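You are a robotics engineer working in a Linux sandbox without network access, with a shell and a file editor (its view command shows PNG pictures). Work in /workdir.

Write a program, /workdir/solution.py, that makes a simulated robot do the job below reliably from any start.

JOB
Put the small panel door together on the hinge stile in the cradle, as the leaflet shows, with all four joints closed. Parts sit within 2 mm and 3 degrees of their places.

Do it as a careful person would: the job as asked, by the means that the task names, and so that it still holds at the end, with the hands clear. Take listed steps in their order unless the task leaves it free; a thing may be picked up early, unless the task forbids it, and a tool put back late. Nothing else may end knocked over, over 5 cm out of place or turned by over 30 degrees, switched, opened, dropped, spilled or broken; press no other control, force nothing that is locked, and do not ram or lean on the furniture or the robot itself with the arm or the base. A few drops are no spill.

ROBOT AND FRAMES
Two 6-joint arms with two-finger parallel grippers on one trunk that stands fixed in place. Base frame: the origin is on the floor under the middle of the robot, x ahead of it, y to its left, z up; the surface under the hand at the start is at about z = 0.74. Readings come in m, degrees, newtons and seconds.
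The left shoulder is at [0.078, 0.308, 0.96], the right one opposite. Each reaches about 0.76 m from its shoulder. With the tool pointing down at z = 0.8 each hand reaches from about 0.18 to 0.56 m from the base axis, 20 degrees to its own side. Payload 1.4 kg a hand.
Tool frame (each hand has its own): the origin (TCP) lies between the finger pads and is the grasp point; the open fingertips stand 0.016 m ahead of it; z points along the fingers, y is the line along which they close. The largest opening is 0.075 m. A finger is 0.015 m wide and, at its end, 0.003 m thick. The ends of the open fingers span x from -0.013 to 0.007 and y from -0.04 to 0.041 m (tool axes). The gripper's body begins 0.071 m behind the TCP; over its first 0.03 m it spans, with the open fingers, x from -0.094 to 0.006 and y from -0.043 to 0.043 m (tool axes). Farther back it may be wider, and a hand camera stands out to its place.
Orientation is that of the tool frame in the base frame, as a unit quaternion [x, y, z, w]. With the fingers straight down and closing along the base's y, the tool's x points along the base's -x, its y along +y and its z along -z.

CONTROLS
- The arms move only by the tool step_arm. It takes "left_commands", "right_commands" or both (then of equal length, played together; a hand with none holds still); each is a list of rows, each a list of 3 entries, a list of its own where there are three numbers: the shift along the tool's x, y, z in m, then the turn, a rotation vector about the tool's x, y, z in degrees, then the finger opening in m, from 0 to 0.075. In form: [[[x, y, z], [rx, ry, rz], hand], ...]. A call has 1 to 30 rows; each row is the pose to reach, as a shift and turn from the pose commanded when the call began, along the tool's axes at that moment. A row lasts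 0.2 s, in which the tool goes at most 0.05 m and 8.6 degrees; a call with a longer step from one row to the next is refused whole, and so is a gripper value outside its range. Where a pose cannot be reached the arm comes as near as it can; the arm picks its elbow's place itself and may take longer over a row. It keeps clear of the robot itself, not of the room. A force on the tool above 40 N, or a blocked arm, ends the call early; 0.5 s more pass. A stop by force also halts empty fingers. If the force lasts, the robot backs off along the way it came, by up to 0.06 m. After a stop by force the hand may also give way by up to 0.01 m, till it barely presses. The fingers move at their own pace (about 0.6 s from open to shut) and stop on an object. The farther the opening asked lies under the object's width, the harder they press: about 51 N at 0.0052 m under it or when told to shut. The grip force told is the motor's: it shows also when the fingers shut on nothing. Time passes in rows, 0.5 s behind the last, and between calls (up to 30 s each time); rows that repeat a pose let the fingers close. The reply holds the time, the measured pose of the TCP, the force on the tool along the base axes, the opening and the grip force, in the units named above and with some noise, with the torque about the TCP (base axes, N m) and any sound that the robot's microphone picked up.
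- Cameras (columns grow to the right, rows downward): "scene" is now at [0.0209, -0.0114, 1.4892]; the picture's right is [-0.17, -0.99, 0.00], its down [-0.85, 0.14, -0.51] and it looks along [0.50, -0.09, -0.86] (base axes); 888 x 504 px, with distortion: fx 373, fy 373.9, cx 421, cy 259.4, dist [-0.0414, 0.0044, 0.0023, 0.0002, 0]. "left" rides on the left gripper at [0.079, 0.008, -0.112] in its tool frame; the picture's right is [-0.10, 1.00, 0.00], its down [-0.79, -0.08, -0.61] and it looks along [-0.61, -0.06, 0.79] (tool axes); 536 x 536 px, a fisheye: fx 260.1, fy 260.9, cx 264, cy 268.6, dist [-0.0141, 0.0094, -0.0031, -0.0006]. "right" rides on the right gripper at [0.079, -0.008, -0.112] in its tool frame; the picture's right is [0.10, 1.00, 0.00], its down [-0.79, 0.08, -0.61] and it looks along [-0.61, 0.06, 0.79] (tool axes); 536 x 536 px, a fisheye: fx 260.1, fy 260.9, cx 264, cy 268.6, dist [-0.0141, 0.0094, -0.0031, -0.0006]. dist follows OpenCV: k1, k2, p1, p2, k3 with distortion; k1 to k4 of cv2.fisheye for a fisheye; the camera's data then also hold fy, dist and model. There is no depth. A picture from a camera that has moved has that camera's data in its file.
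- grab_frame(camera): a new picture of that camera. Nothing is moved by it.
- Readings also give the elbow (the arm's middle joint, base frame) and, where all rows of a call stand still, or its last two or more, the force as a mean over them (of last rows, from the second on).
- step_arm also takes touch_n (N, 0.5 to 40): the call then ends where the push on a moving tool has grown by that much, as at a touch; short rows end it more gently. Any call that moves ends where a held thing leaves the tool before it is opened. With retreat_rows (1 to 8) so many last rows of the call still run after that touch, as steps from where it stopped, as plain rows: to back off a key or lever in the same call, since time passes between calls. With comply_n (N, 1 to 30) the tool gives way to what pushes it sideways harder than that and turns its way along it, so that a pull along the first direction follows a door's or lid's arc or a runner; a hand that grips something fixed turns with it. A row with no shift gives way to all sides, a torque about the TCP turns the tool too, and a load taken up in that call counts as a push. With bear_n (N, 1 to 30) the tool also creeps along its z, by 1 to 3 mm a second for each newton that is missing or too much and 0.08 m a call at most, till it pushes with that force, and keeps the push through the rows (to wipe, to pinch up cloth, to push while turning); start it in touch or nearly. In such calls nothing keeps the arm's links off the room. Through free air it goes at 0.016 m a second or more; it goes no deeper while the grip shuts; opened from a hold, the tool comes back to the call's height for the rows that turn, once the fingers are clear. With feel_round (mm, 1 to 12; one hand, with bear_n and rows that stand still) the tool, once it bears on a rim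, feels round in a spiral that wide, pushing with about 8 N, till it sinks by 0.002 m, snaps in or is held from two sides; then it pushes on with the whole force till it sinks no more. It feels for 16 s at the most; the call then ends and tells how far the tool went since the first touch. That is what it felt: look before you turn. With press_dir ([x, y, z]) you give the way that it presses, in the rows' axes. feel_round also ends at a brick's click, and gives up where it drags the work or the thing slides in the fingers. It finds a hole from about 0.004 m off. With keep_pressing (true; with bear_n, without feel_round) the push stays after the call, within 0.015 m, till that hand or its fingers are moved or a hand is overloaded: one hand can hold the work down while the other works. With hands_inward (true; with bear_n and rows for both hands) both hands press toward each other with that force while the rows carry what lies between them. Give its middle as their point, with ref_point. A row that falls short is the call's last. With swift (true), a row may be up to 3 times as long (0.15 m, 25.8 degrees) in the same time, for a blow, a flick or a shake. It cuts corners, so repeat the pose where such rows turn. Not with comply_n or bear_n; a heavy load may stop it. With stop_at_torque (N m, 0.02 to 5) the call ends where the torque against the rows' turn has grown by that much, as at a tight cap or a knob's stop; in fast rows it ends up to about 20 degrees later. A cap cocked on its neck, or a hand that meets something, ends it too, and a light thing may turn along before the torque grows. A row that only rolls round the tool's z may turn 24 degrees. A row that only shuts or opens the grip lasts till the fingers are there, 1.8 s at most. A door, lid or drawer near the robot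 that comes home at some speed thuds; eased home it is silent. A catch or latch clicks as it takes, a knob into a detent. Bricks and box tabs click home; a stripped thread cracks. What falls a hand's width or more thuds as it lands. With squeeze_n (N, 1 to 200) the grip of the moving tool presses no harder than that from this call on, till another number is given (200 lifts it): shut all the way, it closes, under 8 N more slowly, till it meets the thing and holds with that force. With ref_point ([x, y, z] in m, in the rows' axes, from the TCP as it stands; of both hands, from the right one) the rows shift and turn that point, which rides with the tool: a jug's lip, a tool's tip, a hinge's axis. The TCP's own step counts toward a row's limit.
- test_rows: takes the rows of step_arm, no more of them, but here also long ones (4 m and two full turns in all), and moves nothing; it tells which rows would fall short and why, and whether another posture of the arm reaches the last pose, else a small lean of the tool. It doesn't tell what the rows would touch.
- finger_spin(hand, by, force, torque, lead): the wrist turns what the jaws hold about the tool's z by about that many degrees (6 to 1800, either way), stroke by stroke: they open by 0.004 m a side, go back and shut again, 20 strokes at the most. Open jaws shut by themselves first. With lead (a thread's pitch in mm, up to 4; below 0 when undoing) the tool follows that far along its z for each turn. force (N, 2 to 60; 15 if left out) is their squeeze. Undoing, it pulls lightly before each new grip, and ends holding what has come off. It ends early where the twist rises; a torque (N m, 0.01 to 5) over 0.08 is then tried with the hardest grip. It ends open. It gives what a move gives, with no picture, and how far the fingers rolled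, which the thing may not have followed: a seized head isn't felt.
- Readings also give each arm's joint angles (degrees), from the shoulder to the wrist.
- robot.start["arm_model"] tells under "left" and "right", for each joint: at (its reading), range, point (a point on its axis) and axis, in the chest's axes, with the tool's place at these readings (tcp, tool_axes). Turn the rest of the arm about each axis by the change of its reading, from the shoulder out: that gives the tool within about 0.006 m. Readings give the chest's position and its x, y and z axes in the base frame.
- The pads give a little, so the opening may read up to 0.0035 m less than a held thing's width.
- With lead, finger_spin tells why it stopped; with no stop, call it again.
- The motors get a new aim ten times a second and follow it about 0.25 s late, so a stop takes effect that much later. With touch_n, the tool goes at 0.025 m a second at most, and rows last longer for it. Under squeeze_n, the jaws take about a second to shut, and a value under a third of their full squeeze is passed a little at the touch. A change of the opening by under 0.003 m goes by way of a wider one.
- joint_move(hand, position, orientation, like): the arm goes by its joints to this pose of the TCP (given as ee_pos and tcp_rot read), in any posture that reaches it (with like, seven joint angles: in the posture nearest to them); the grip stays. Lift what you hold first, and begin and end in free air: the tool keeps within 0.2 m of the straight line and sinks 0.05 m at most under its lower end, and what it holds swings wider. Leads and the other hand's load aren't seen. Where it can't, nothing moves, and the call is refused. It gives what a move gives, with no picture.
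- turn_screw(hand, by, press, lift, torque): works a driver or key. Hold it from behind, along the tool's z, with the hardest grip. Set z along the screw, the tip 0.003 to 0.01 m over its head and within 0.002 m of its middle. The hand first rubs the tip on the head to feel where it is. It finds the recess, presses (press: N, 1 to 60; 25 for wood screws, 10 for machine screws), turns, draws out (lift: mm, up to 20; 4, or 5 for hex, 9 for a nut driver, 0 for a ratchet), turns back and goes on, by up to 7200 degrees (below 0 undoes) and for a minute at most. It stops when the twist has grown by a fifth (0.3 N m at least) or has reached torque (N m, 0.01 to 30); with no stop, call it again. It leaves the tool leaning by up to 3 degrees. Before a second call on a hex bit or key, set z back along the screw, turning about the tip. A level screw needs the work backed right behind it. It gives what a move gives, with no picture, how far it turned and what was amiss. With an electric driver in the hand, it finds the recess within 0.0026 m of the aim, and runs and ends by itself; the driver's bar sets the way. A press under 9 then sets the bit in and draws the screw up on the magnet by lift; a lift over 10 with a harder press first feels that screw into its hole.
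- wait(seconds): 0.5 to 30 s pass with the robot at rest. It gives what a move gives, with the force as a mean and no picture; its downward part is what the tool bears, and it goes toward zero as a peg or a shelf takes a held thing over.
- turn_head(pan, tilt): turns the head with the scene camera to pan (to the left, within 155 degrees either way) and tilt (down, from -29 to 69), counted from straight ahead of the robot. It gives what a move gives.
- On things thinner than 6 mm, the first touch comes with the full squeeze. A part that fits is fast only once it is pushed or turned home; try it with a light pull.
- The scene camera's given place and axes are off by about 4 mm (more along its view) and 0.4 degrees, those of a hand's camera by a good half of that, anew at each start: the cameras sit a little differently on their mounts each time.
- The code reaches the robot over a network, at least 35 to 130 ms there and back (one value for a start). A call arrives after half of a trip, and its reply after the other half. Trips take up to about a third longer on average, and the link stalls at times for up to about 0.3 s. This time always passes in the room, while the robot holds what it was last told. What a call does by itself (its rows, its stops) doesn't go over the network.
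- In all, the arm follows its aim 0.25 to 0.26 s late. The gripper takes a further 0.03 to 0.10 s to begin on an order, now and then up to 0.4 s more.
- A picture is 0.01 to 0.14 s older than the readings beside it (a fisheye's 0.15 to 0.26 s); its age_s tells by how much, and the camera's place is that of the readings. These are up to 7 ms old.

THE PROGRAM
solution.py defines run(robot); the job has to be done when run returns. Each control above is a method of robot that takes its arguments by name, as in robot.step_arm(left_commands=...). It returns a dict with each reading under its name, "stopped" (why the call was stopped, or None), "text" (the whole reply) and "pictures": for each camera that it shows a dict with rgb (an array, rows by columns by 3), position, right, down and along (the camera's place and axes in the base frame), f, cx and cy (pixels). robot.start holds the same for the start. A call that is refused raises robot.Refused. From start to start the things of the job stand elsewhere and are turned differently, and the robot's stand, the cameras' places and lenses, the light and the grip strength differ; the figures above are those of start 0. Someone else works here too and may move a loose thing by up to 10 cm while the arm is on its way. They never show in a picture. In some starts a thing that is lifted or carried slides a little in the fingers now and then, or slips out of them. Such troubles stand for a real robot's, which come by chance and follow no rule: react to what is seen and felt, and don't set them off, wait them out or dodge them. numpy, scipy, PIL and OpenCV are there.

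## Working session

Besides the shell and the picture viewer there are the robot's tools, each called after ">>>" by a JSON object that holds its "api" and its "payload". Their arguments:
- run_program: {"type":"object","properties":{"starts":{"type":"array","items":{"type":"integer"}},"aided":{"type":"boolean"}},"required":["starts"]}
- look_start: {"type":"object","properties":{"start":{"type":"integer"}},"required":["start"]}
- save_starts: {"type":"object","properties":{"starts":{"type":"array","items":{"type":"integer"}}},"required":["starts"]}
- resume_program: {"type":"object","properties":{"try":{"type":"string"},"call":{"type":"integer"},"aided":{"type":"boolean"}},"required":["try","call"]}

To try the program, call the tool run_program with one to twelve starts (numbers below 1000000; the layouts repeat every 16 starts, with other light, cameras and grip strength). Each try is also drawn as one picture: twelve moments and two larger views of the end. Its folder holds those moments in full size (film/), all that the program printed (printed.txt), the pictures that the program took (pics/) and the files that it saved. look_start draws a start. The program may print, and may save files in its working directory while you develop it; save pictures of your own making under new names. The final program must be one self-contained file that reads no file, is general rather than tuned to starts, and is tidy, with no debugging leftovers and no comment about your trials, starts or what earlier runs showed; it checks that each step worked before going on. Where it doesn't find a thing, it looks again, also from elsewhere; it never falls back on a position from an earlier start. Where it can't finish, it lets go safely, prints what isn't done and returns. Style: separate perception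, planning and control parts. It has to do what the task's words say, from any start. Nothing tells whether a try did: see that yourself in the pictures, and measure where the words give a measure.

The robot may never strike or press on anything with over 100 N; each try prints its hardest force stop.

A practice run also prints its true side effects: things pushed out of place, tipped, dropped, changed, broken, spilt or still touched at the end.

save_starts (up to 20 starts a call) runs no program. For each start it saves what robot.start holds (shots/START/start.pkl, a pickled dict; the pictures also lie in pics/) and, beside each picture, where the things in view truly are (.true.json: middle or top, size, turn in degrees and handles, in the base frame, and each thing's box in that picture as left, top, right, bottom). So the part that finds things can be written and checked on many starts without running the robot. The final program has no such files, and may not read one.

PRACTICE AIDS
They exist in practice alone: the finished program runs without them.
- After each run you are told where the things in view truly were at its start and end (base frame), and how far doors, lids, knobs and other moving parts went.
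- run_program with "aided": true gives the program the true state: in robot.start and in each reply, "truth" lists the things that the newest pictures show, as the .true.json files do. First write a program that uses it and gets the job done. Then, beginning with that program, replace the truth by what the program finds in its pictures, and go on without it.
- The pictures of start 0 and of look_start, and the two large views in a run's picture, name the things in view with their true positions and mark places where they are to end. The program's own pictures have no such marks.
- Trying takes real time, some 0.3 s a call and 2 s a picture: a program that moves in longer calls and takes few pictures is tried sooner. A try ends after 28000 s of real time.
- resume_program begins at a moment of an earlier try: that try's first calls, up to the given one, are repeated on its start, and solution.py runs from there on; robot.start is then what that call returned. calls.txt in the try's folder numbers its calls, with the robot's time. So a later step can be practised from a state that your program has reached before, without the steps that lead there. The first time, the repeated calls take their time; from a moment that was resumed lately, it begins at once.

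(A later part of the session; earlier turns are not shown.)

```bash
cd /workdir/dev; cat p6_survey.py p6z_sight.py
```

```text
# ======================================================================================================
# Perception: finding things on the bench
# ======================================================================================================

class Bench:
    """The outline of the green bench top, whose front edge is the only one that a hand may reach round."""

    BORDER, UNDERCUT = 0.025, 0.08

    def __init__(self, view):
        green = ndimage.binary_opening((view.table * view.free > 0.5) & (view.light > -1.1), iterations=3)
        labels, count = ndimage.label(green)
        if not count:
            raise Trouble('the bench is not in view')
        areas = np.bincount(labels.ravel())[1:]
        pixels = np.argwhere(np.isin(labels, 1 + np.flatnonzero(areas > 0.06 * areas.max())))[::3, ::-1]
        points = view.on_plane(pixels, TABLE_Z)
        corners = cv2.convexHull(points[np.hypot(points[:, 0], points[:, 1]) < 1.3, :2].astype(np.float32))[:, 0]
        sides = np.roll(corners, -1, 0) - corners
        self.inward = directions(sides[:, ::-1] * [-1, 1])
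        self.levels, self.front = (corners * self.inward).sum(1), np.argmin(sides[:, 1])

    def inside(self, points):
        """How far inside the rim each of the points lies."""
        return (points[..., :2] @ self.inward.T - self.levels).min(-1)

    def overhang(self, points):
        return self.levels[self.front] - points[..., :2] @ self.inward[self.front]

    def distance(self, points):
        out, high = self.overhang(points) - self.BORDER, points[..., 2] - TABLE_Z
        return np.where(out > 0, np.minimum(np.hypot(out, np.maximum(high, 0)), high + self.UNDERCUT), high)


class Clues:
    """For each pixel and material of a view, how much it speaks for or against a thing not yet known."""

    def __init__(self, view, known, bench):
        self.view, self.screens = view, [body for body in known if body.shape is LEAFLET_STAND]
        claimed = np.zeros(view.maps.shape, np.float32)
        for body in known:
            outlines = [view.project(apply(body.T, wire(corners))) for corners in body.shape.corners]
            for material, pixels in zip(body.shape.materials, outlines):
                claimed[..., material] = np.maximum(claimed[..., material], view.paint([pixels], 1))
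            if body.shape is LEAFLET_STAND:
                claimed[..., WOOD] = np.maximum(claimed[..., WOOD], 0.6 * view.paint(outlines))
        grid = np.stack(np.meshgrid(*[np.arange(1, n, 3) for n in view.size]), -1)
        over_bench = bench.inside(view.on_plane(grid, TABLE_Z)).reshape(grid.shape[:2]) > 0.003
        over_bench = cv2.resize(over_bench.astype(np.float32), tuple(view.size), interpolation=cv2.INTER_NEAREST)
        against = (1 - view.maps) * ((0.4 + 1.1 * view.table) * (1 - claimed.max(-1)))[..., None]
        self.gain = ((view.maps * (1 - claimed) * over_bench[..., None] - against) * view.free[..., None]).astype(np.float32)

    def rate(self, shape, poses):
        """Share of the shape's skin that would account for unexplained pixels, for each of a stack of poses."""
        seen = inv(self.view.T) @ poses
        points, eyes = place(seen, shape.skin).astype(np.float32), np.linalg.inv(seen)[:, :3, 3]
        facing = (eyes @ shape.skin_normal.T - (shape.skin * shape.skin_normal).sum(1)) / np.sqrt((points ** 2).sum(-1))
        gain = sample(self.gain, self.view.image_of(points))[:, np.arange(len(shape.skin)), shape.skin_material]
        return 3 * (gain * np.maximum(facing, 0)).mean(1) * self.view.unhidden(poses[:, :3, 3], self.screens)


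def overlap(shape, poses, bodies):
    """How deep the shape would stick in the bench or the bodies, for each of a stack of poses."""
    points = place(poses, np.vstack([shape.skin[:120], *shape.corners]))
    depth = (TABLE_Z - points[..., 2]).max(1)
    for body in bodies:
        depth = np.maximum(depth, -body.distance(points).min(1))
    return np.maximum(depth, 0)


def lies_under(part, bodies):
    """Whether lifting the part would take another one along."""
    lifted = np.array([shifted(part.T, height * UP) for height in (0.015, 0.03)])
    return overlap(part.shape, lifted, [body for body in bodies if body.shape in (RAIL, PANEL, STILE)]).max() > 2 * MM


def spun(poses, yaw, shift):
    """Each of a stack of poses turned about the vertical through its origin, and shifted."""
    moved = poses.copy()
    moved[:, :3, :3] = Rotation.from_rotvec(np.outer(yaw, UP)).as_matrix() @ poses[:, :3, :3]
    moved[:, :3, 3] += shift
    return moved


def rough_poses(clues, shape, known, near=None, keep=8):
    """Resting poses at which a shape would account for most of what the views leave unexplained."""
    first, count = clues[0], 1500 * (2 + len(STANCES[shape]))
    seeds = np.argwhere(first.gain[..., np.unique(shape.materials)].max(-1) > 0.3)[:, ::-1]
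    if near is not None and len(seeds):
        seeds = seeds[np.linalg.norm(first.view.on_plane(seeds, near[0][2]) - near[0], axis=1) < near[1]]
    if not len(seeds):
        return []
    kinds = RANDOM.integers(len(STANCES[shape]), size=count)
    poses = np.array(STANCES[shape])[kinds]
    spots = first.view.on_plane(RANDOM.choice(seeds, count), poses[:, 2, 3])
    poses = spun(poses, RANDOM.uniform(0, 2 * np.pi, count), spots * [1, 1, 0])
    aside = np.einsum('kij,kj->ki', poses[:, :3, :3], RANDOM.choice(shape.skin, count)) * [0.8, 0.8, 0]
    poses[::3, :3, 3] += aside[::3]

    def rate(stack):
        return np.concatenate([np.mean([c.rate(shape, stack[i:i + 1000]) for c in clues], 0) for i in range(0, len(stack), 1000)])

    def distinct(poses, scores, kinds, limit):
        chosen, ends = [], place(poses, np.diag(shape.bounds[1]))
        for i in np.argsort(-scores)[:600]:
            middle, axes = poses[chosen, :3, 3] - poses[i, :3, 3], ends[chosen] - ends[i]
            if not ((kinds[chosen] == kinds[i]) & (np.linalg.norm(middle, axis=1) < 0.012) & (np.linalg.norm(axes, axis=2).max(1, initial=0) < 0.03)).any():
                chosen.append(i)
        return chosen[:limit]

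    chosen = distinct(poses, rate(poses), kinds, 60)
    poses, kinds = poses[chosen], kinds[chosen]
    for scale in (1, 1, 0.5, 0.5, 0.25, 0.12):
        steps = RANDOM.normal(size=(len(poses), 16, 3)) * scale * (np.arange(16) > 0)[:, None]
        trials = spun(np.repeat(poses, 16, 0), 8 * DEG * steps[..., 2].ravel(), (steps * [0.008, 0.008, 0]).reshape(-1, 3))
        scores = rate(trials).reshape(-1, 16)
        poses, scores = trials.reshape(-1, 16, 4, 4)[np.arange(len(poses)), scores.argmax(1)], scores.max(1)
    scores -= 15 * np.maximum(overlap(shape, poses, known) - 3 * MM, 0)
    return list(poses[distinct(poses, scores, kinds, keep)])


def lies_square(T, shape):
    return np.abs(T[2, :3]).max() > 0.998 and abs((shape.corners @ T[2, :3]).min() + T[2, 3] - TABLE_Z) < 2 * MM


def find(name, shape, views, known, bench, near=None, refuted=()):
    """The body of that shape, on the bench or in the door, which best accounts for what the known ones leave unexplained, or None.

    near is a centre and radius to search within; refuted are spots where a closer look has found nothing.
    """
    clues, best = [Clues(view, known, bench) for view in views], (0.6, None)
    in_door = [shifted(cradle.T @ home, proud * UP) for cradle in known if cradle.shape is CRADLE for home in HOMES.get(shape, ()) for proud in (0, 0.015)]
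    for number, T in enumerate(in_door + rough_poses(clues, shape, known, near)):
        body, square = Body(name, shape, T), lies_square(T, shape) or shape is LEAFLET
        fit = Fit(views, [body], known).loosen(body, spread([5, 5, 0.5], [0.5, 0.5, 4]) if square else spread([8, 8, 6], [8, 8, 5])).solve()
        body.cov = fit.covariance(body) + (spread([2, 2, 0.3], [0.3, 0.3, 0.5]) if square else spread(3, 3))
        share = np.mean([c.rate(shape, body.T[None])[0] for c in clues])
        support, count = fit.support()
        score = share + support * min(count / 16, 1) + 0.08 * square - 15 * max(overlap(shape, body.T[None], known)[0] - 3 * MM, 0)
        score -= 0.25 * sum(np.linalg.norm(spot - body.T[:3, 3]) < 0.03 for spot in refuted) * (near is None)
        if number < len(in_door):
            score = score + 0.7 - 0.12 * (number % 2) if share > 0.2 else -np.inf
        body.dbg = (share, *fit.support(), score)  #D
        body.doubtful = score < 1.5 or not square
        if score > best[0]:
            best = score, body
    return best[1]


def agreement(view, body, bodies):
    """The share of a body's visible skin that has its colour in the view; 1 where too little of it is visible."""
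    shape = body.shape
    points = apply(body.T, shape.skin + 0.3 * MM * shape.skin_normal)
    facing = (directions(view.T[:3, 3] - points) * (shape.skin_normal @ body.T[:3, :3].T)).sum(1)
    pixels = view.project(points)
    seen = (facing > 0.25) & (sample(view.free, pixels) > 0.99) & view.unhidden(points, bodies)
    if seen.sum() < 8:
        return 1.0
    colours = sample(view.maps, pixels[seen])
    colours[:, WHITE] = 1 - sample(view.table, pixels[seen])
    colours += sample(view.blank, pixels[seen])[:, None]
    return float(np.minimum(2 * colours[np.arange(seen.sum()), shape.skin_material[seen]], 1).mean())


def groove_evidence(view, part, bodies):
    """How much a view speaks for the groove being in the face assumed rather than in the opposite one."""
    total, across, eye = 0.0, np.linspace(-7, 7, 15) * MM, apply(inv(part.groove_frame), view.T[:3, 3])
    along = np.linspace(-1, 1, 16) * min(0.84 * part.shape.blocks[0].max(), 0.09)
    for s in (1, -1):
        points = apply(part.groove_frame, [[(s * 22.6 * MM, y, z) for y in across] for z in along])
        pixels = view.project(points)
        seen = (view.unhidden(points.reshape(-1, 3), bodies).reshape(points.shape[:2]) & (sample(view.free, pixels) > 0.99)).all(1)
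        span = np.abs((pixels[:, -1] - pixels[:, 0]) @ (directions(pixels[-1, 7] - pixels[0, 7] + 1e-6)[::-1] * [1, -1]))
        seen &= span > 4
        if seen.sum() > 3:
            profile = np.median(np.log(sample(view.colour, pixels[seen])[..., 0] + 5), 0)
            lips = np.interp(np.arange(15), [1.5, 12.5], [profile[1:3].mean(), profile[12:14].mean()])
            stripe, frontal = np.abs(lips - profile)[4:11].max(), abs(eye[1]) < abs(eye[0]) - 0.0225
            total += s * seen.mean() * min(span[seen].mean() / 12, 1) ** 2 * np.clip((stripe - 0.18) / 0.08, -1 if frontal else -0.25, 2)
    return total


class Sight:
    """Keeps the poses of the things on the bench, of the hands and of what they hold up to date."""

    def __init__(self, robot, arms):
        self.robot, self.arms = robot, arms
        self.bodies, self.bench, self.scene, self.tints, self.stocked = [], None, None, {}, False
        self.refuted = []

    def named(self, name):
        return next((body for body in self.bodies if body.name == name), None)

    def besides(self, *excluded):
        return [body for body in self.bodies if body not in excluded]

    def take(self, camera):
        """A new view in which the arms are masked."""
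        view = View(self.robot.grab_frame(camera=camera)['pictures'][camera], self.tints.get(camera))
        self.tints[camera], view.arm = view.tint, self.arms.get(camera)
        if view.arm:
            view.q = joints(camera, view.read @ inv(camera_mount(camera)))
            view.T = view.arm.calibration.camera(view.q)
            view.cover([view.image_of(apply(inv(camera_mount(camera)), wire(piece))) for piece in hand_outline(view.arm.width)], 3)
        return view

    def mask_arms(self, view):
        shell = Rotation.random(40, random_state=0).apply(EX)
        for arm in self.arms.values():
            if arm is not view.arm:
                centres, radii = (np.concatenate(v) for v in zip(arm.links(), (apply(arm.tool, CAMERA_BALLS[:, :3]), CAMERA_BALLS[:, 3])))
                pieces = [apply(arm.tool, wire(piece)) for piece in hand_outline(arm.width)] + list(centres[:, None] + radii[:, None, None] * shell)
                ahead = [(piece - view.T[:3, 3]) @ view.T[:3, 2] > 0.01 for piece in pieces]
                view.cover([view.project(piece[keep]) for piece, keep in zip(pieces, ahead) if keep.sum() > 3], 4)
        return view

    def loads(self):
        return [arm.held for arm in self.arms.values() if arm.load]

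    def overview(self):
        """A new view from the head, set in line with what is known."""
        self.scene = self.mask_arms(self.take('scene'))
        if self.bench is None:
            self.bench = Bench(self.scene)
        Fit([self.scene], self._landmarks()).loosen(self.scene, spread(4, 0.4)).solve()
        return self.scene

    def discover(self, name, views, near=None):
        """Searches the views for a thing. If it is there, that replaces what was known of it."""
        old, filled = self.named(name), name == 'panel rest' and not self.stocked
        known = self.besides(old) + self.loads()
        body = find(name, FULL_REST if filled else THINGS[name], views, known, self.bench, near, self.refuted)
        note('discover', name, body and (np.round(body.dbg, 2).tolist(), body.T[:3, 3] / MM, body.T[2, :3] * 10))  #D
        if body is None:
            return None
        body.shape = LEAFLET_STAND if name == 'leaflet' else THINGS[name]
        if name == 'cradle':
            body.T = frame([*body.T[:2, 3], STANCES[CRADLE][0][2, 3]], UP, body.T[:3, 1] * np.sign(body.T[0, 1]))
        self.bodies = self.besides(old) + [body]
        if filled:
            self.stocked = True
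            self.bodies += [Body(part, THINGS[part], body.T @ pose(None, SLOTS[THINGS[part]]), spread([4, 2, 0.5], [1.5, 0.3, 1], body.T))
                            for part in ('panel', 'stile')]
        return body

    def forget(self, name):
        """Gives up a thing that a closer look has not borne out."""
        body = self.named(name)
        self.refuted.append(body.T[:3, 3])
        self.bodies.remove(body)

    def missing(self):
        return [name for name in THINGS if not self.named(name) and name not in [load.name for load in self.loads()]]

    def take_stock(self, views):
        """Drops what is no longer where it was, and searches the views for all that is missing."""
        shares = {body: agreement(views[0], body, self.bodies + self.loads()) for body in self._landmarks(self.named('cradle'))}
        note('stock', ' '.join(f'{b.name}:{s:.2f}' for b, s in shares.items()))  #D
        doubted = [body for body, share in shares.items() if share < 0.7]
        self.bodies = self.besides(*doubted)
        for name in THINGS:
            if name in self.missing() and (self.stocked or name not in ('panel', 'stile')):
                self.discover(name, views)
        self.bodies += [body for body in doubted if shares[body] > 0.45 and not self.named(body.name)]

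    def confirms(self, body, fit):
        """Whether the pictures of a fit show the body where it is thought to be."""
        support, count = fit.support(body)
        share = min(agreement(view, body, fit.all) for view in fit.views)
        note('  confirms', body.name, round(support, 2), count, round(share, 2))  #D
        return share > (0.6 if support > 0.5 else 0.75) and (support > (0.1 if body.shape is PANEL else 0.25) or count < 12)

    @staticmethod
    def misses(body, fit):
        """Whether much of a body should show in the pictures of a fit and next to nothing of it does."""
        support, count = fit.support(body)
        return support < 0.06 and count > 80

    def _landmarks(self, *excluded):
        return [body for body in self.besides(*excluded) if body.shape is not LEAFLET_STAND]

    def _follow_slip(self, arm, body, views, others):
        """Sets a held body where the views show it, in case it has slid or pivoted between the pads."""
        axes, expected = np.kron(np.eye(2), arm.tool[:3, :3]), body.T
        lever, cov = axes @ np.block([[np.eye(3), -skew(arm.load.T[:3, 3])], [np.zeros((3, 3)), np.eye(3)]]), axes @ body.cov @ axes.T
        near = Fit(views, [body], others).loosen(body, cov).solve((3, 1.5))
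        trials = [(near.worth() + 5, body.T, cov)]
        for slide, pivot in ((9, 2), (5, 15)) * (near.weakest(body) < 0.5):
            body.T, wide = expected, cov + lever @ spread([slide, 1, slide], [1, pivot, 1]) @ lever.T
            trials.append((align(body, wide, views, [body], others), body.T, wide))
        _, body.T, body.cov = max(trials, key=lambda trial: trial[0])

    def look(self, arms, unsure=()):
        """Takes a picture with each of the arms' cameras and fits everything in them. Returns the fit."""
        views, priors = [self.take(arm.side) for arm in arms], {}
        for view in views:
            calibration = view.arm.calibration
            local = calibration.local
            priors[view] = calibration.doubt(view.q), inv(local) @ view.T
            self.mask_arms(view)
            align(view, priors[view][0], [view], self._landmarks(*unsure), [*unsure, *self.loads()], priors[view][1])
        held = {view: view.arm.load.at(view.T @ inv(view.arm.calibration.mount) @ view.arm.load.T) for view in views if view.arm.load}
        things = self._landmarks() + list(held.values())
        others = [body for body in self.bodies if body not in things] + [arm.held for arm in self.arms.values() if arm.load and arm not in arms]
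        before = {body: body.T for body in things}
        for body in unsure:
            align(body, body.cov, views, [body], [b for b in things + others if b is not body])
        for view, body in held.items():
            self._follow_slip(view.arm, body, views, [b for b in things + others if b is not body])
        fit = Fit(views, things, others)
        for view in views:
            fit.loosen(view, *priors[view])
        for body in self._landmarks(self.named('cradle')):
            fit.loosen(body, *(body.anchor if body.anchor and body not in unsure else (body.cov, before[body])))
        for view, body in held.items():
            fit.loosen(body, body.cov, inv(view.arm.calibration.mount) @ view.arm.load.T, view)
        fit.solve((2, 1.2, 0.8))
        for body in self._landmarks(self.named('cradle')):
            if fit.support(body)[0] > 0.3:
                body.cov = fit.covariance(body) + spread(0.7, 0.3)
            else:
                body.T = before[body]
        for view in views:
            view.arm.calibration.learn(view.q, view.T, fit.covariance(view))
        for view, body in held.items():
            view.arm.load.T = view.arm.calibration.mount @ inv(view.T) @ body.T
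            view.arm.load.cov = spread(1.2, 0.8)
            view.arm.load.doubtful = not self.confirms(body, fit) or fit.weakest(body) < 0.15
        for body, kept in [(body, body) for body in self.bodies] + [(body, view.arm.load) for view, body in held.items()]:
            if body.shape in GROOVE_AXES and fit.support(body)[0] > 0.4:
                kept.groove = np.clip(kept.groove + sum(groove_evidence(view, body, fit.all) for view in views), -6, 6)
        dump_faces(self, fit)  #D
        note('look', [a.side[0] for a in arms], [f'{difference(v.T, priors[v][1]) / ([MM] * 3 + [DEG] * 3)}' for v in views], ' '.join(f'{b.name[:1] + b.name[-1]}:{fit.support(b)[0]:.2f}/{fit.support(b)[1]}' for b in things if fit.support(b)[1]))  #D
        snap(fit)  #D
        return fit
```

```bash
cd /workdir/dev; cat p8_control.py p8z_hands.py
```

```text
# ======================================================================================================
# Control: moving the arms
# ======================================================================================================

class Arm:
    """Drives one arm by its joint angles and keeps track of what it was told and what it holds."""

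    TREMOR = np.array([0.42, 1.1, -0.9, 0.65, 0.55, 0.55]) * DEG

    def __init__(self, robot, side):
        self.robot, self.side, self.calibration = robot, side, Calibration(side)
        self.grip, self.load, self.girth, self.bias = OPEN, None, 0, np.zeros(6)
        self._note(robot.start)
        self.aim = self.q

    def _note(self, reply):
        T = pose(Rotation.from_quat(reply[self.side + '_tcp_rot']).as_matrix(), reply[self.side + '_ee_pos'])
        q = joints(self.side, T)
        read = np.delete(reply[self.side + '_joint angles'], 2) * DEG
        self.q = q if np.abs(q - read).max() < 0.5 * DEG else read
        self.width, self.force = reply[self.side + '_grip_width'], np.array(reply[self.side + '_ft_force'])

    @property
    def tool(self):
        return self.calibration.tool(self.q)

    @property
    def margin(self):
        """The room to keep from things on the way, which shrinks as the arm is calibrated."""
        return 0.02 + 0.035 / (1 + len(self.calibration.postures)) ** 2

    @property
    def held(self):
        return self.load.at(self.tool @ self.load.T)

    def links(self):
        centres, radii = arm_balls(self.side, (self.q + self.calibration.bend(self.q))[None])
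        return apply(self.calibration.base, centres[0]), radii

    def synchronise(self):
        """Commands the present pose outright, so that later steps count from a known one."""
        self.aim = np.clip(self.q, Q_LOW + DEG, Q_HIGH - DEG)
        T = forward(self.side, self.aim)
        try:
            self._note(self.robot.joint_move(hand=self.side, position=T[:3, 3].tolist(),
                                             orientation=Rotation.from_matrix(T[:3, :3]).as_quat().tolist()))
        except self.robot.Refused:
            pass

    def play(self, postures):
        """Passes through the postures, one row each unless a step is too long for that."""
        rows, last = [], self.aim
        for q in postures:
            q = np.clip(q, Q_LOW + 0.3 * DEG, Q_HIGH - 0.3 * DEG)
            q[2] = max(q[2], FOREARM_SET + 4 * DEG)
            for count in itertools.count(1):
                steps = np.linspace(last, q, count + 1)
                tools = forward(self.side, steps)
                moves = np.array([apart(a, b) for a, b in zip(tools, tools[1:])])
                if (moves.max(0) <= [0.04, 8 * DEG]).all() and np.abs(q - last).max() / count < 12 * DEG:
                    break
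            rows += list(steps[1:])
            last = q
        for first in range(0, len(rows), 30):
            back, batch = inv(forward(self.side, self.aim)), rows[first:first + 30]
            commands = [[D[:3, 3].tolist(), (rotvec(D) / DEG).tolist(), self.grip] for D in back @ forward(self.side, batch)]
            reply = self.robot.step_arm(**{self.side + '_commands': commands})
            self._note(reply)
            self.aim = self.q if reply['stopped'] else batch[-1]
            if self.load and self.width < 0.35 * self.girth:
                name, self.load = self.load.name, None
                raise Trouble(f'the {name} has slipped out of the {self.side} hand')
            if reply['stopped']:
                raise Trouble(f'the {self.side} arm was stopped: {reply["stopped"]}')
            if 'out of reach' in reply['text']:
                raise Trouble(f'the {self.side} arm fell short')

    def tremble(self, way, fading=10, lead=0):
        """Follows the readings in way with a tremor, which frees the joints of their friction and then fades."""
        rows = np.array(list(way) + [way[-1]] * (fading + 1)) + self.bias + lead
        size = np.concatenate([np.full(len(way), 0.9), np.linspace(1, 0.35, fading), [0]])
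        self.play(rows + np.outer(size * (-1) ** (np.arange(len(rows)) // 2), self.TREMOR))

    def settle(self, way, tolerance=1.2 * MM, tries=2):
        """Follows the readings in way through free air and comes to rest at the last, learning the joints' sag."""
        for _ in range(tries):
            self.tremble(way)
            error = way[-1] - self.q
            shift, turn = apart(forward(self.side, way[-1]), forward(self.side, self.q))
            if shift > 4 * MM: note('  settle', error / DEG * 10, f'{shift / MM:.1f}mm {turn / DEG:.2f}', 'bias', self.bias / DEG * 10)  #D
            if shift > 18 * MM or turn > 4 * DEG:
                raise Trouble(f'the {self.side} arm is held back')
            self.bias = np.clip(self.bias + np.where(np.abs(error) > 0.3 * DEG, 0.8, 0.5) * error, -2.2 * DEG, 2.2 * DEG)
            if shift + 0.08 * turn < tolerance:
                break
            way = way[-1:]

    def line(self, T, step=6 * MM):
        """Readings along the straight way from the present true pose to T."""
        start = self.tool
        shift, turn = apart(T, start)
        count = max(1, int(np.ceil(max(shift / step, turn / (step / 0.15)))))
        q = self.calibration.joints(np.array([blend(start, T, (i + 1) / count) for i in range(count)]))
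        if not (self.calibration.slack(q) > -2).all():
            raise Trouble(f'the {self.side} arm cannot reach')
        return list(q)

    def glide(self, T, **options):
        """Goes straight through free air to the true pose T."""
        self.settle(self.line(T), **options)

    def effort(self, force, point, q=None):
        """The lead of the command over the joints, now or at q, at which the tool exerts a force at a point."""
        return jacobian(self.side, self.q if q is None else q, point)[:3].T @ force / STIFFNESS

        self.grip = float(np.clip(opening, 0, OPEN))
        self.play([self.aim] * 3)


# ======================================================================================================
# Control: looking, taking, sliding and fitting
# ======================================================================================================

PARKED = np.array([-55, -12, 115, 72, 90, 0]) * DEG


class Hands:
    """Carries out the steps of a plan with both arms, watching each as it goes."""

    def __init__(self, arms, sight):
        self.arms, self.sight = arms, sight
        self.purpose, self.mishaps = None, []

    def other(self, arm):
        return next(a for a in self.arms.values() if a is not arm)

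    def space(self, arm, alone=False):
        other = self.other(arm)
        centres, radii = Space(other.calibration, None, [], other.width, other.load).balls(other.q[None])
        return Space(arm.calibration, self.sight.bench, self.sight.bodies, arm.width, arm.load, None if alone else (centres[0], radii))

    def travel(self, arm, q):
        arm.calibration.correct()
        arm.play([posture + arm.bias for posture in self.space(arm).path(arm.q, q, arm.margin)])

    def park(self, arm):
        if np.abs(arm.q - PARKED).max() > 5 * DEG:
            self.travel(arm, PARKED)

    def go(self, arm, T):
        """Travels to the true tool pose T and comes to rest there."""
        arm.calibration.correct()
        q = arm.calibration.joints(T)
        if arm.calibration.slack(q) < -1.5:
            raise Trouble(f'the {arm.side} arm cannot reach')
        self.travel(arm, q)
        arm.settle([q])

    def withdraw(self, arm):
        """Draws a hand that is among things straight out."""
        arm.tremble(self.space(arm).way_out(arm.q, 0.02), 4)

    def peek(self, arms, targets, merit, distance, unsure=(), room=0.01):
        """Looks at the target points with whichever of the arms gets the best view of them. Returns the fit."""
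        options = []
        for arm in arms:
            arm.calibration.correct()
            options.append((*viewpoint(self.space(arm, True), arm.q, targets, self.sight.bodies, merit, arm.margin + room, distance), arm))
        _, q, arm = max(options, key=lambda option: option[0])
        if q is None:
            raise Trouble('there is no place to look from')
        self.park(self.other(arm))
        self.travel(arm, q)
        arm.settle([q], tries=1)
        return self.sight.look([arm], unsure)

    def _behold(self, arm, part, unsure=False):
        """Looks at a part that the hand is closing in on, and forgets its place if it is not there."""
        if not self.sight.confirms(part, self.sight.look([arm], [part] * unsure)):
            part.doubtful = True
            raise Trouble(f'the {part.name} is not where it was')

    def _grasp(self, arm, part, grip):
        arm.set_grip(grip.opening)
        arm.calibration.correct()
        askew = grip.askew is not None
        stops = [backed(grip.askew if askew else grip.T, distance) for distance in (0.04, 0.018, 0)]
        way = self.space(arm).way_out(arm.calibration.joints(part.T @ stops[0]), 0.02)
        if len(way) > 2:
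            stops.insert(0, inv(part.T) @ arm.calibration.tool(way[-1]))
        self.go(arm, part.T @ stops[0])
        part.cov = part.cov + spread([3, 3, 1], [0.5, 0.5, 2])
        self._behold(arm, part, True)
        for stop in stops[1:]:
            arm.glide(part.T @ stop)
            self._behold(arm, part)
        if apart(arm.tool, part.T @ stops[-1])[0] > 2 * MM:
            arm.glide(part.T @ stops[-1])
        note('before close', difference(arm.tool, part.T @ stops[-1]) / ([MM] * 3 + [DEG] * 3))  #D
        arm.set_grip(0)
        note('width', arm.width)  #D
        if not grip.width - 4 * MM < arm.width < (grip.opening - 6 * MM if askew else grip.width + 2 * MM):
            arm.set_grip(grip.opening)
            part.doubtful = True
            raise Trouble(f'the {arm.side} hand did not get hold of the {part.name}')
        self.sight.bodies.remove(part)
        part.anchor = None
        arm.load, arm.girth = part.at(inv(grip.T) if askew else inv(arm.tool) @ part.T), grip.width

    def _let_go(self, arm, opening):
        arm.load = None
        arm.set_grip(opening)
        arm.tremble(arm.line(backed(arm.tool, 0.04)), 0)

    def check_load(self, arm, eyes=None):
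        """Measures how a part sits in the hand, searching more widely if it is not seen where it was."""
        for doubt in (spread(3, 3), spread(8, 8), spread(15, 18)):
            T, arm.load.cov = arm.load.T, doubt
            self.sight.look(eyes or [arm])
            if not arm.load.doubtful:
                return
            arm.load.T = T
        raise Trouble(f'the {arm.load.name} is not as it should be in the hand')

    def set_down_here(self, arm):
        """Lowers the held part straight onto whatever is under it and lets go."""
        drops = np.array([raised(arm.tool, -drop) for drop in np.arange(0, 0.3, 3 * MM)])
        q, room, gap = self.space(arm).rate(drops)
        way = q[:max(1, np.cumprod((room > 0) & (gap > min(gap[0], 0) - MM)).sum())]
        arm.tremble(way, 2)
        self._let_go(arm, arm.girth + 0.02)

    def follow(self, part, steps):
        """Does the steps; the side and tool pose at which one goes wrong are kept, so that the next plan tries another."""
        try:
            for action, *details in steps:
                getattr(self, action)(part, *details)
        except Trouble:
            self.mishaps.append(self.purpose)
            raise

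    def take(self, part, side, grip, rise):
        arm, self.purpose = self.arms[side], (side, part.T @ grip.T)
        self.park(self.other(arm))
        self._grasp(arm, part, grip)
        T0 = arm.load.T  #D
        arm.tremble(arm.line(raised(arm.tool, rise), 4 * MM), 6)
        self.check_load(arm)
        note('in hand', difference(arm.load.T, T0) / ([MM] * 3 + [DEG] * 3), tru(self, arm.held))  #D

    def hand_over(self, part, side, T, grip):
        giver, taker = self.arms[side], self.other(self.arms[side])
        self.go(giver, T @ inv(giver.load.T))
        self.check_load(giver)
        part.T, part.cov, load, giver.load = giver.held.T, spread(4, 1.5), giver.load, None
        self.sight.bodies.append(part)
        try:
            self._grasp(taker, part, grip)
        except Trouble:
            self.sight.bodies.remove(part)
            giver.load = load
            raise
        self._let_go(giver, giver.girth + 0.028)
        self.check_load(taker)
        self.park(giver)

    def drag(self, part, side, way, width):
        arm, planned, self.purpose = self.arms[side], part.T, (side, way[0])
        self.park(self.other(arm))
        arm.set_grip(width)
        self.go(arm, raised(way[0], 0.02))
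        part.cov = part.cov + spread([3, 3, 1], [0.5, 0.5, 2])
        self._behold(arm, part, True)
        way = way + pose(np.zeros((3, 3)), (part.T - planned)[:3, 3] * [1, 1, 0]) * [[1], [1], [1], [0]]
        arm.glide(raised(way[0], 3 * MM))
        tips = apply(way[0], 0.016 * UP)
        arm.tremble(arm.line(way[0]), 4, arm.effort(-5 * UP, tips))
        start, shares = arm.tool, np.linspace(0, 1, 2 + int(np.dot(apart(*way[:2]), [1 / (6 * MM), 1 / (3 * DEG)])))[1:]
        trail = arm.calibration.joints(np.array([blend(a, b, s) for a, b in zip(way, way[1:]) for s in shares]))
        arm.tremble([q + arm.effort(-5 * UP, apply(arm.calibration.tool(q), 0.016 * UP), q) for q in trail], 3)
        move = difference(arm.tool @ inv(start) @ part.T, part.T) * 0.9
        part.T, part.cov = nudged(part.T, move * [1, 1, 0, 0, 0, 1]), spread([10, 10, 0.5], [0.5, 0.5, 10])
        arm.tremble(arm.line(raised(arm.tool, 0.02)), 6)
        self._behold(arm, part, True)

    def _watcher(self, arm, seat):
        """Puts the other hand's camera where it sees the part's feet across the holding hand's line of sight."""
        watcher = self.other(arm)
        watcher.calibration.correct()
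        feet = seat.feet + max(seat.top - 0.012, 0) * UP
        spot = feet.mean(0)
        targets = (feet[:, None] + np.array(list(itertools.product((-1, 1), repeat=3))) * 0.02).reshape(-1, 3)
        own = unit((arm.calibration.camera(arm.q)[:3, 3] - spot) * [1, 1, 0])
        way = arm.calibration.joints(np.array([raised(arm.tool, -drop) for drop in np.linspace(0, seat.top + 0.01, 4)] + [backed(arm.tool, 0.04)]))
        centres, radii = self.space(arm).balls(way[np.isfinite(way).all(1)])
        space = self.space(watcher)
        space.other = np.vstack(centres), np.tile(radii, len(centres))

        def merit(eyes):
            sight = directions(eyes - spot)
            return 4 * np.minimum(np.abs(np.cross(sight, own)[:, 2]), 0.75) - 12 * np.linalg.norm(eyes - spot, axis=1)

        hiders = self.sight.bodies + [Body('hand', HAND_BLOCKS, raised(arm.tool, -0.012))]
        q = viewpoint(space, watcher.q, targets, hiders, merit, 0.025, (0.12, 0.25))[1]
        if q is None:
            return []
        self.travel(watcher, q)
        watcher.settle([q], tries=1)
        note('watcher', (watcher.calibration.camera(q)[:3, 3] - spot) @ seat.axes / MM, 'own', own @ seat.axes)  #D
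        return [watcher]

    def _letting_go_height(self, arm, seat, goal, planned):
        """How far short of the goal the part has to be let go, as it now sits in the fingers, for the hand to stay off things."""
        heights = np.arange(planned, seat.guided, 3 * MM)
        tools = np.array([raised(goal, height) for height in heights]) @ inv(arm.load.T)
        gap = Space(arm.calibration, self.sight.bench, self.sight.bodies, arm.width).clearance(arm.calibration.joints(tools))
        gap = np.minimum(np.nan_to_num(gap, nan=-1), 2 * MM)
        note('  letting go', planned / MM, gap / MM)  #D
        if gap.max() < -2 * MM:
            raise Trouble(f'the {arm.side} hand is in the way of the {arm.load.name}')
        return heights[np.argmax(gap > gap.max() - MM)]

    def fit(self, part, side, seat, goal, short, opening):
        """Lowers the held part into a seat, station by station, lets go short of it by so much and backs away."""
        arm, sight = self.arms[side], self.sight
        self.purpose = side, goal @ inv(arm.load.T)
        hand = (goal @ inv(arm.load.T) @ pose(None, -0.1 * UP))[:3, 3]
        far_first = 1 if seat.entered or np.argmax(np.linalg.norm(seat.feet - hand, axis=1)) == 0 else -1

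        def station_at(heights):
            return np.outer(np.maximum(heights[::far_first], short), UP)

        def tool_at(offsets):
            return seat.pose(goal, offsets) @ inv(arm.load.T)

        def measure():
            fit = sight.look(eyes)
            for body in sight.bodies:
                if body.anchor and sight.misses(body, fit):
                    body.doubtful = True
                    raise Trouble(f'the {body.name} is no longer in its place')
            if arm.load.doubtful:
                self.check_load(arm, eyes)
            offsets = seat.offsets(arm.held.T)
            note('    feet', (offsets / MM).ravel(), 'tilt', rotvec(inv(goal) @ arm.held.T) / DEG, 'F', arm.force, tru(self, arm.held))  #D
            return offsets

        def line_up(offsets):
            for _ in range(4):
                arm.glide(tool_at(offsets))
                if np.abs(measure() - offsets)[:, :2].max() < 0.9 * MM:
                    break

        def feel_for_way(station, now, attempt):
            """Rubs the feet that are stuck to and fro under a light push, across the seat or along it."""
            stuck, across = now - station[:, 2] > 3 * MM, attempt % 2 == 0
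            resting, push = np.outer(np.maximum(station[:, 2], now - 1.5 * MM), UP), 1.5 + 0.3 * attempt
            sideways, spot = (EY if across else EX) * seat.snug, (seat.feet + np.outer(now, UP))[stuck].mean(0)
            swing, sway = np.outer(stuck | (not across), sideways) * (2.5 + 0.4 * attempt) * MM, np.sin(np.linspace(0, 4 * np.pi, 21))
            way = arm.calibration.joints(np.array([tool_at(resting + s * swing) for s in sway]))
            way += np.outer(sway, arm.effort(min(0.12 * attempt, 0.45) * push * seat.axes @ sideways, spot))
            arm.tremble(way, 2, arm.effort(-push * UP, spot))
            note('  jiggled', attempt, (seat.offsets(arm.held.T) / MM).ravel())  #D

        def lower(station):
            """Returns whether the part got down to the station without straying from the seat."""
            note('  station', station[:, 2] / MM)  #D
            for attempt in range(7):
                arm.tremble(arm.line(tool_at(station - 2 * MM * UP * (not seat.snug)), 2.5 * MM), 6)
                offsets = measure()
                now, astray = offsets[:, 2], np.abs(offsets[:, :2]).max() * seat.snug
                if (now - station[:, 2]).max() < (3 if len(eyes) == 2 and attempt < 5 else 5.5 if attempt or not seat.snug else 3) * MM:
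                    return astray < 9 * MM
                if astray > (9 if attempt < 2 else 4.5) * MM or attempt == 6:
                    return False
                if attempt % 3 == 2 and seat.snug:
                    arm.tremble(arm.line(tool_at(np.outer(now + 4 * MM, UP))), 8)
                    measure()
                feel_for_way(station, now, attempt)

        hover = station_at(seat.heights[0])
        if not seat.entered:
            rises = (0.002, 0.007, 0.012, 0.018, 0.025, 0.035)
            approach = max(rises, key=lambda rise: min(arm.calibration.room(raised(tool_at(hover), rise)), 2) + rise)
            self.go(arm, raised(tool_at(hover), approach))
        eyes = [arm] + (self._watcher(arm, seat) if seat.snug else [])
        arm.load.cov = spread(3, 3)
        measure()
        if seat.snug and arm.load.groove < -1:
            raise Trouble(f'the groove of the {part.name} faces the wrong way')
        for _ in range(3):
            if seat.snug and not seat.entered:
                line_up(hover)
                short = self._letting_go_height(arm, seat, goal, short)
            checkpoint(self, 'hover_' + part.name[0] + part.name[-1])  #D
            stations = [station_at(heights) for heights in seat.heights]
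            if all(lower(station) for station, above in zip(stations[1:], stations) if (station != above).any()):
                break
            if not seat.entered and seat.holds(arm.held.T, seat.guided):
                short = seat.offsets(arm.held.T)[:, 2].max()
                note('  LET GO EARLY')  #D
                break
            note('  AGAIN')  #D
            arm.tremble(arm.line(raised(arm.tool, (hover - seat.offsets(arm.held.T))[:, 2].max()), 3 * MM), 4)
            measure()
        else:
            arm.load.groove = min(arm.load.groove, 0.5)
            raise Trouble(f'the {part.name} does not go in')
        part.groove = arm.load.groove
        part.T, part.cov = goal, spread([0.6, 0.6, 0.6 + 0.2 * short / MM], 0.4) if seat.snug else spread([2, 2, 0.3], [0.3, 0.3, 2])
        sight.bodies.append(part)
        self._let_go(arm, opening)
        arm.settle([arm.aim - arm.bias], tries=1)
        seen = sight.confirms(part, sight.look(eyes, [part]))
        note('placed', (seat.offsets(part.T) / MM).ravel(), tru(self, part))  #D
        if not seen:
            part.doubtful = True
            raise Trouble(f'the {part.name} is not where it was put')
        part.anchor = (spread([1, 1, 0.6], [1, 1, 0.7], goal), goal) if seat.snug and seat.holds(part.T) else None

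    def press(self, side, T, force):
        """Pushes straight down with the shut fingertips, which touch at the tool pose T."""
        arm = self.arms[side]
        self.park(self.other(arm))
        arm.set_grip(0)
        self.go(arm, raised(T, 0.025))
        self.sight.look([arm])
        arm.glide(raised(T, 4 * MM))
        way, tips = arm.line(T), apply(T, 0.016 * UP)
        for share in (0.3, 0.65, 1, 0.5, 0):
            arm.tremble(way, 3, arm.effort(-share * force * UP, tips))
            note('  press', share, difference(arm.tool, T)[:3] / MM, arm.force)  #D
            way = way[-1:]
        arm.tremble(arm.line(raised(T, 0.025)), 0)
```

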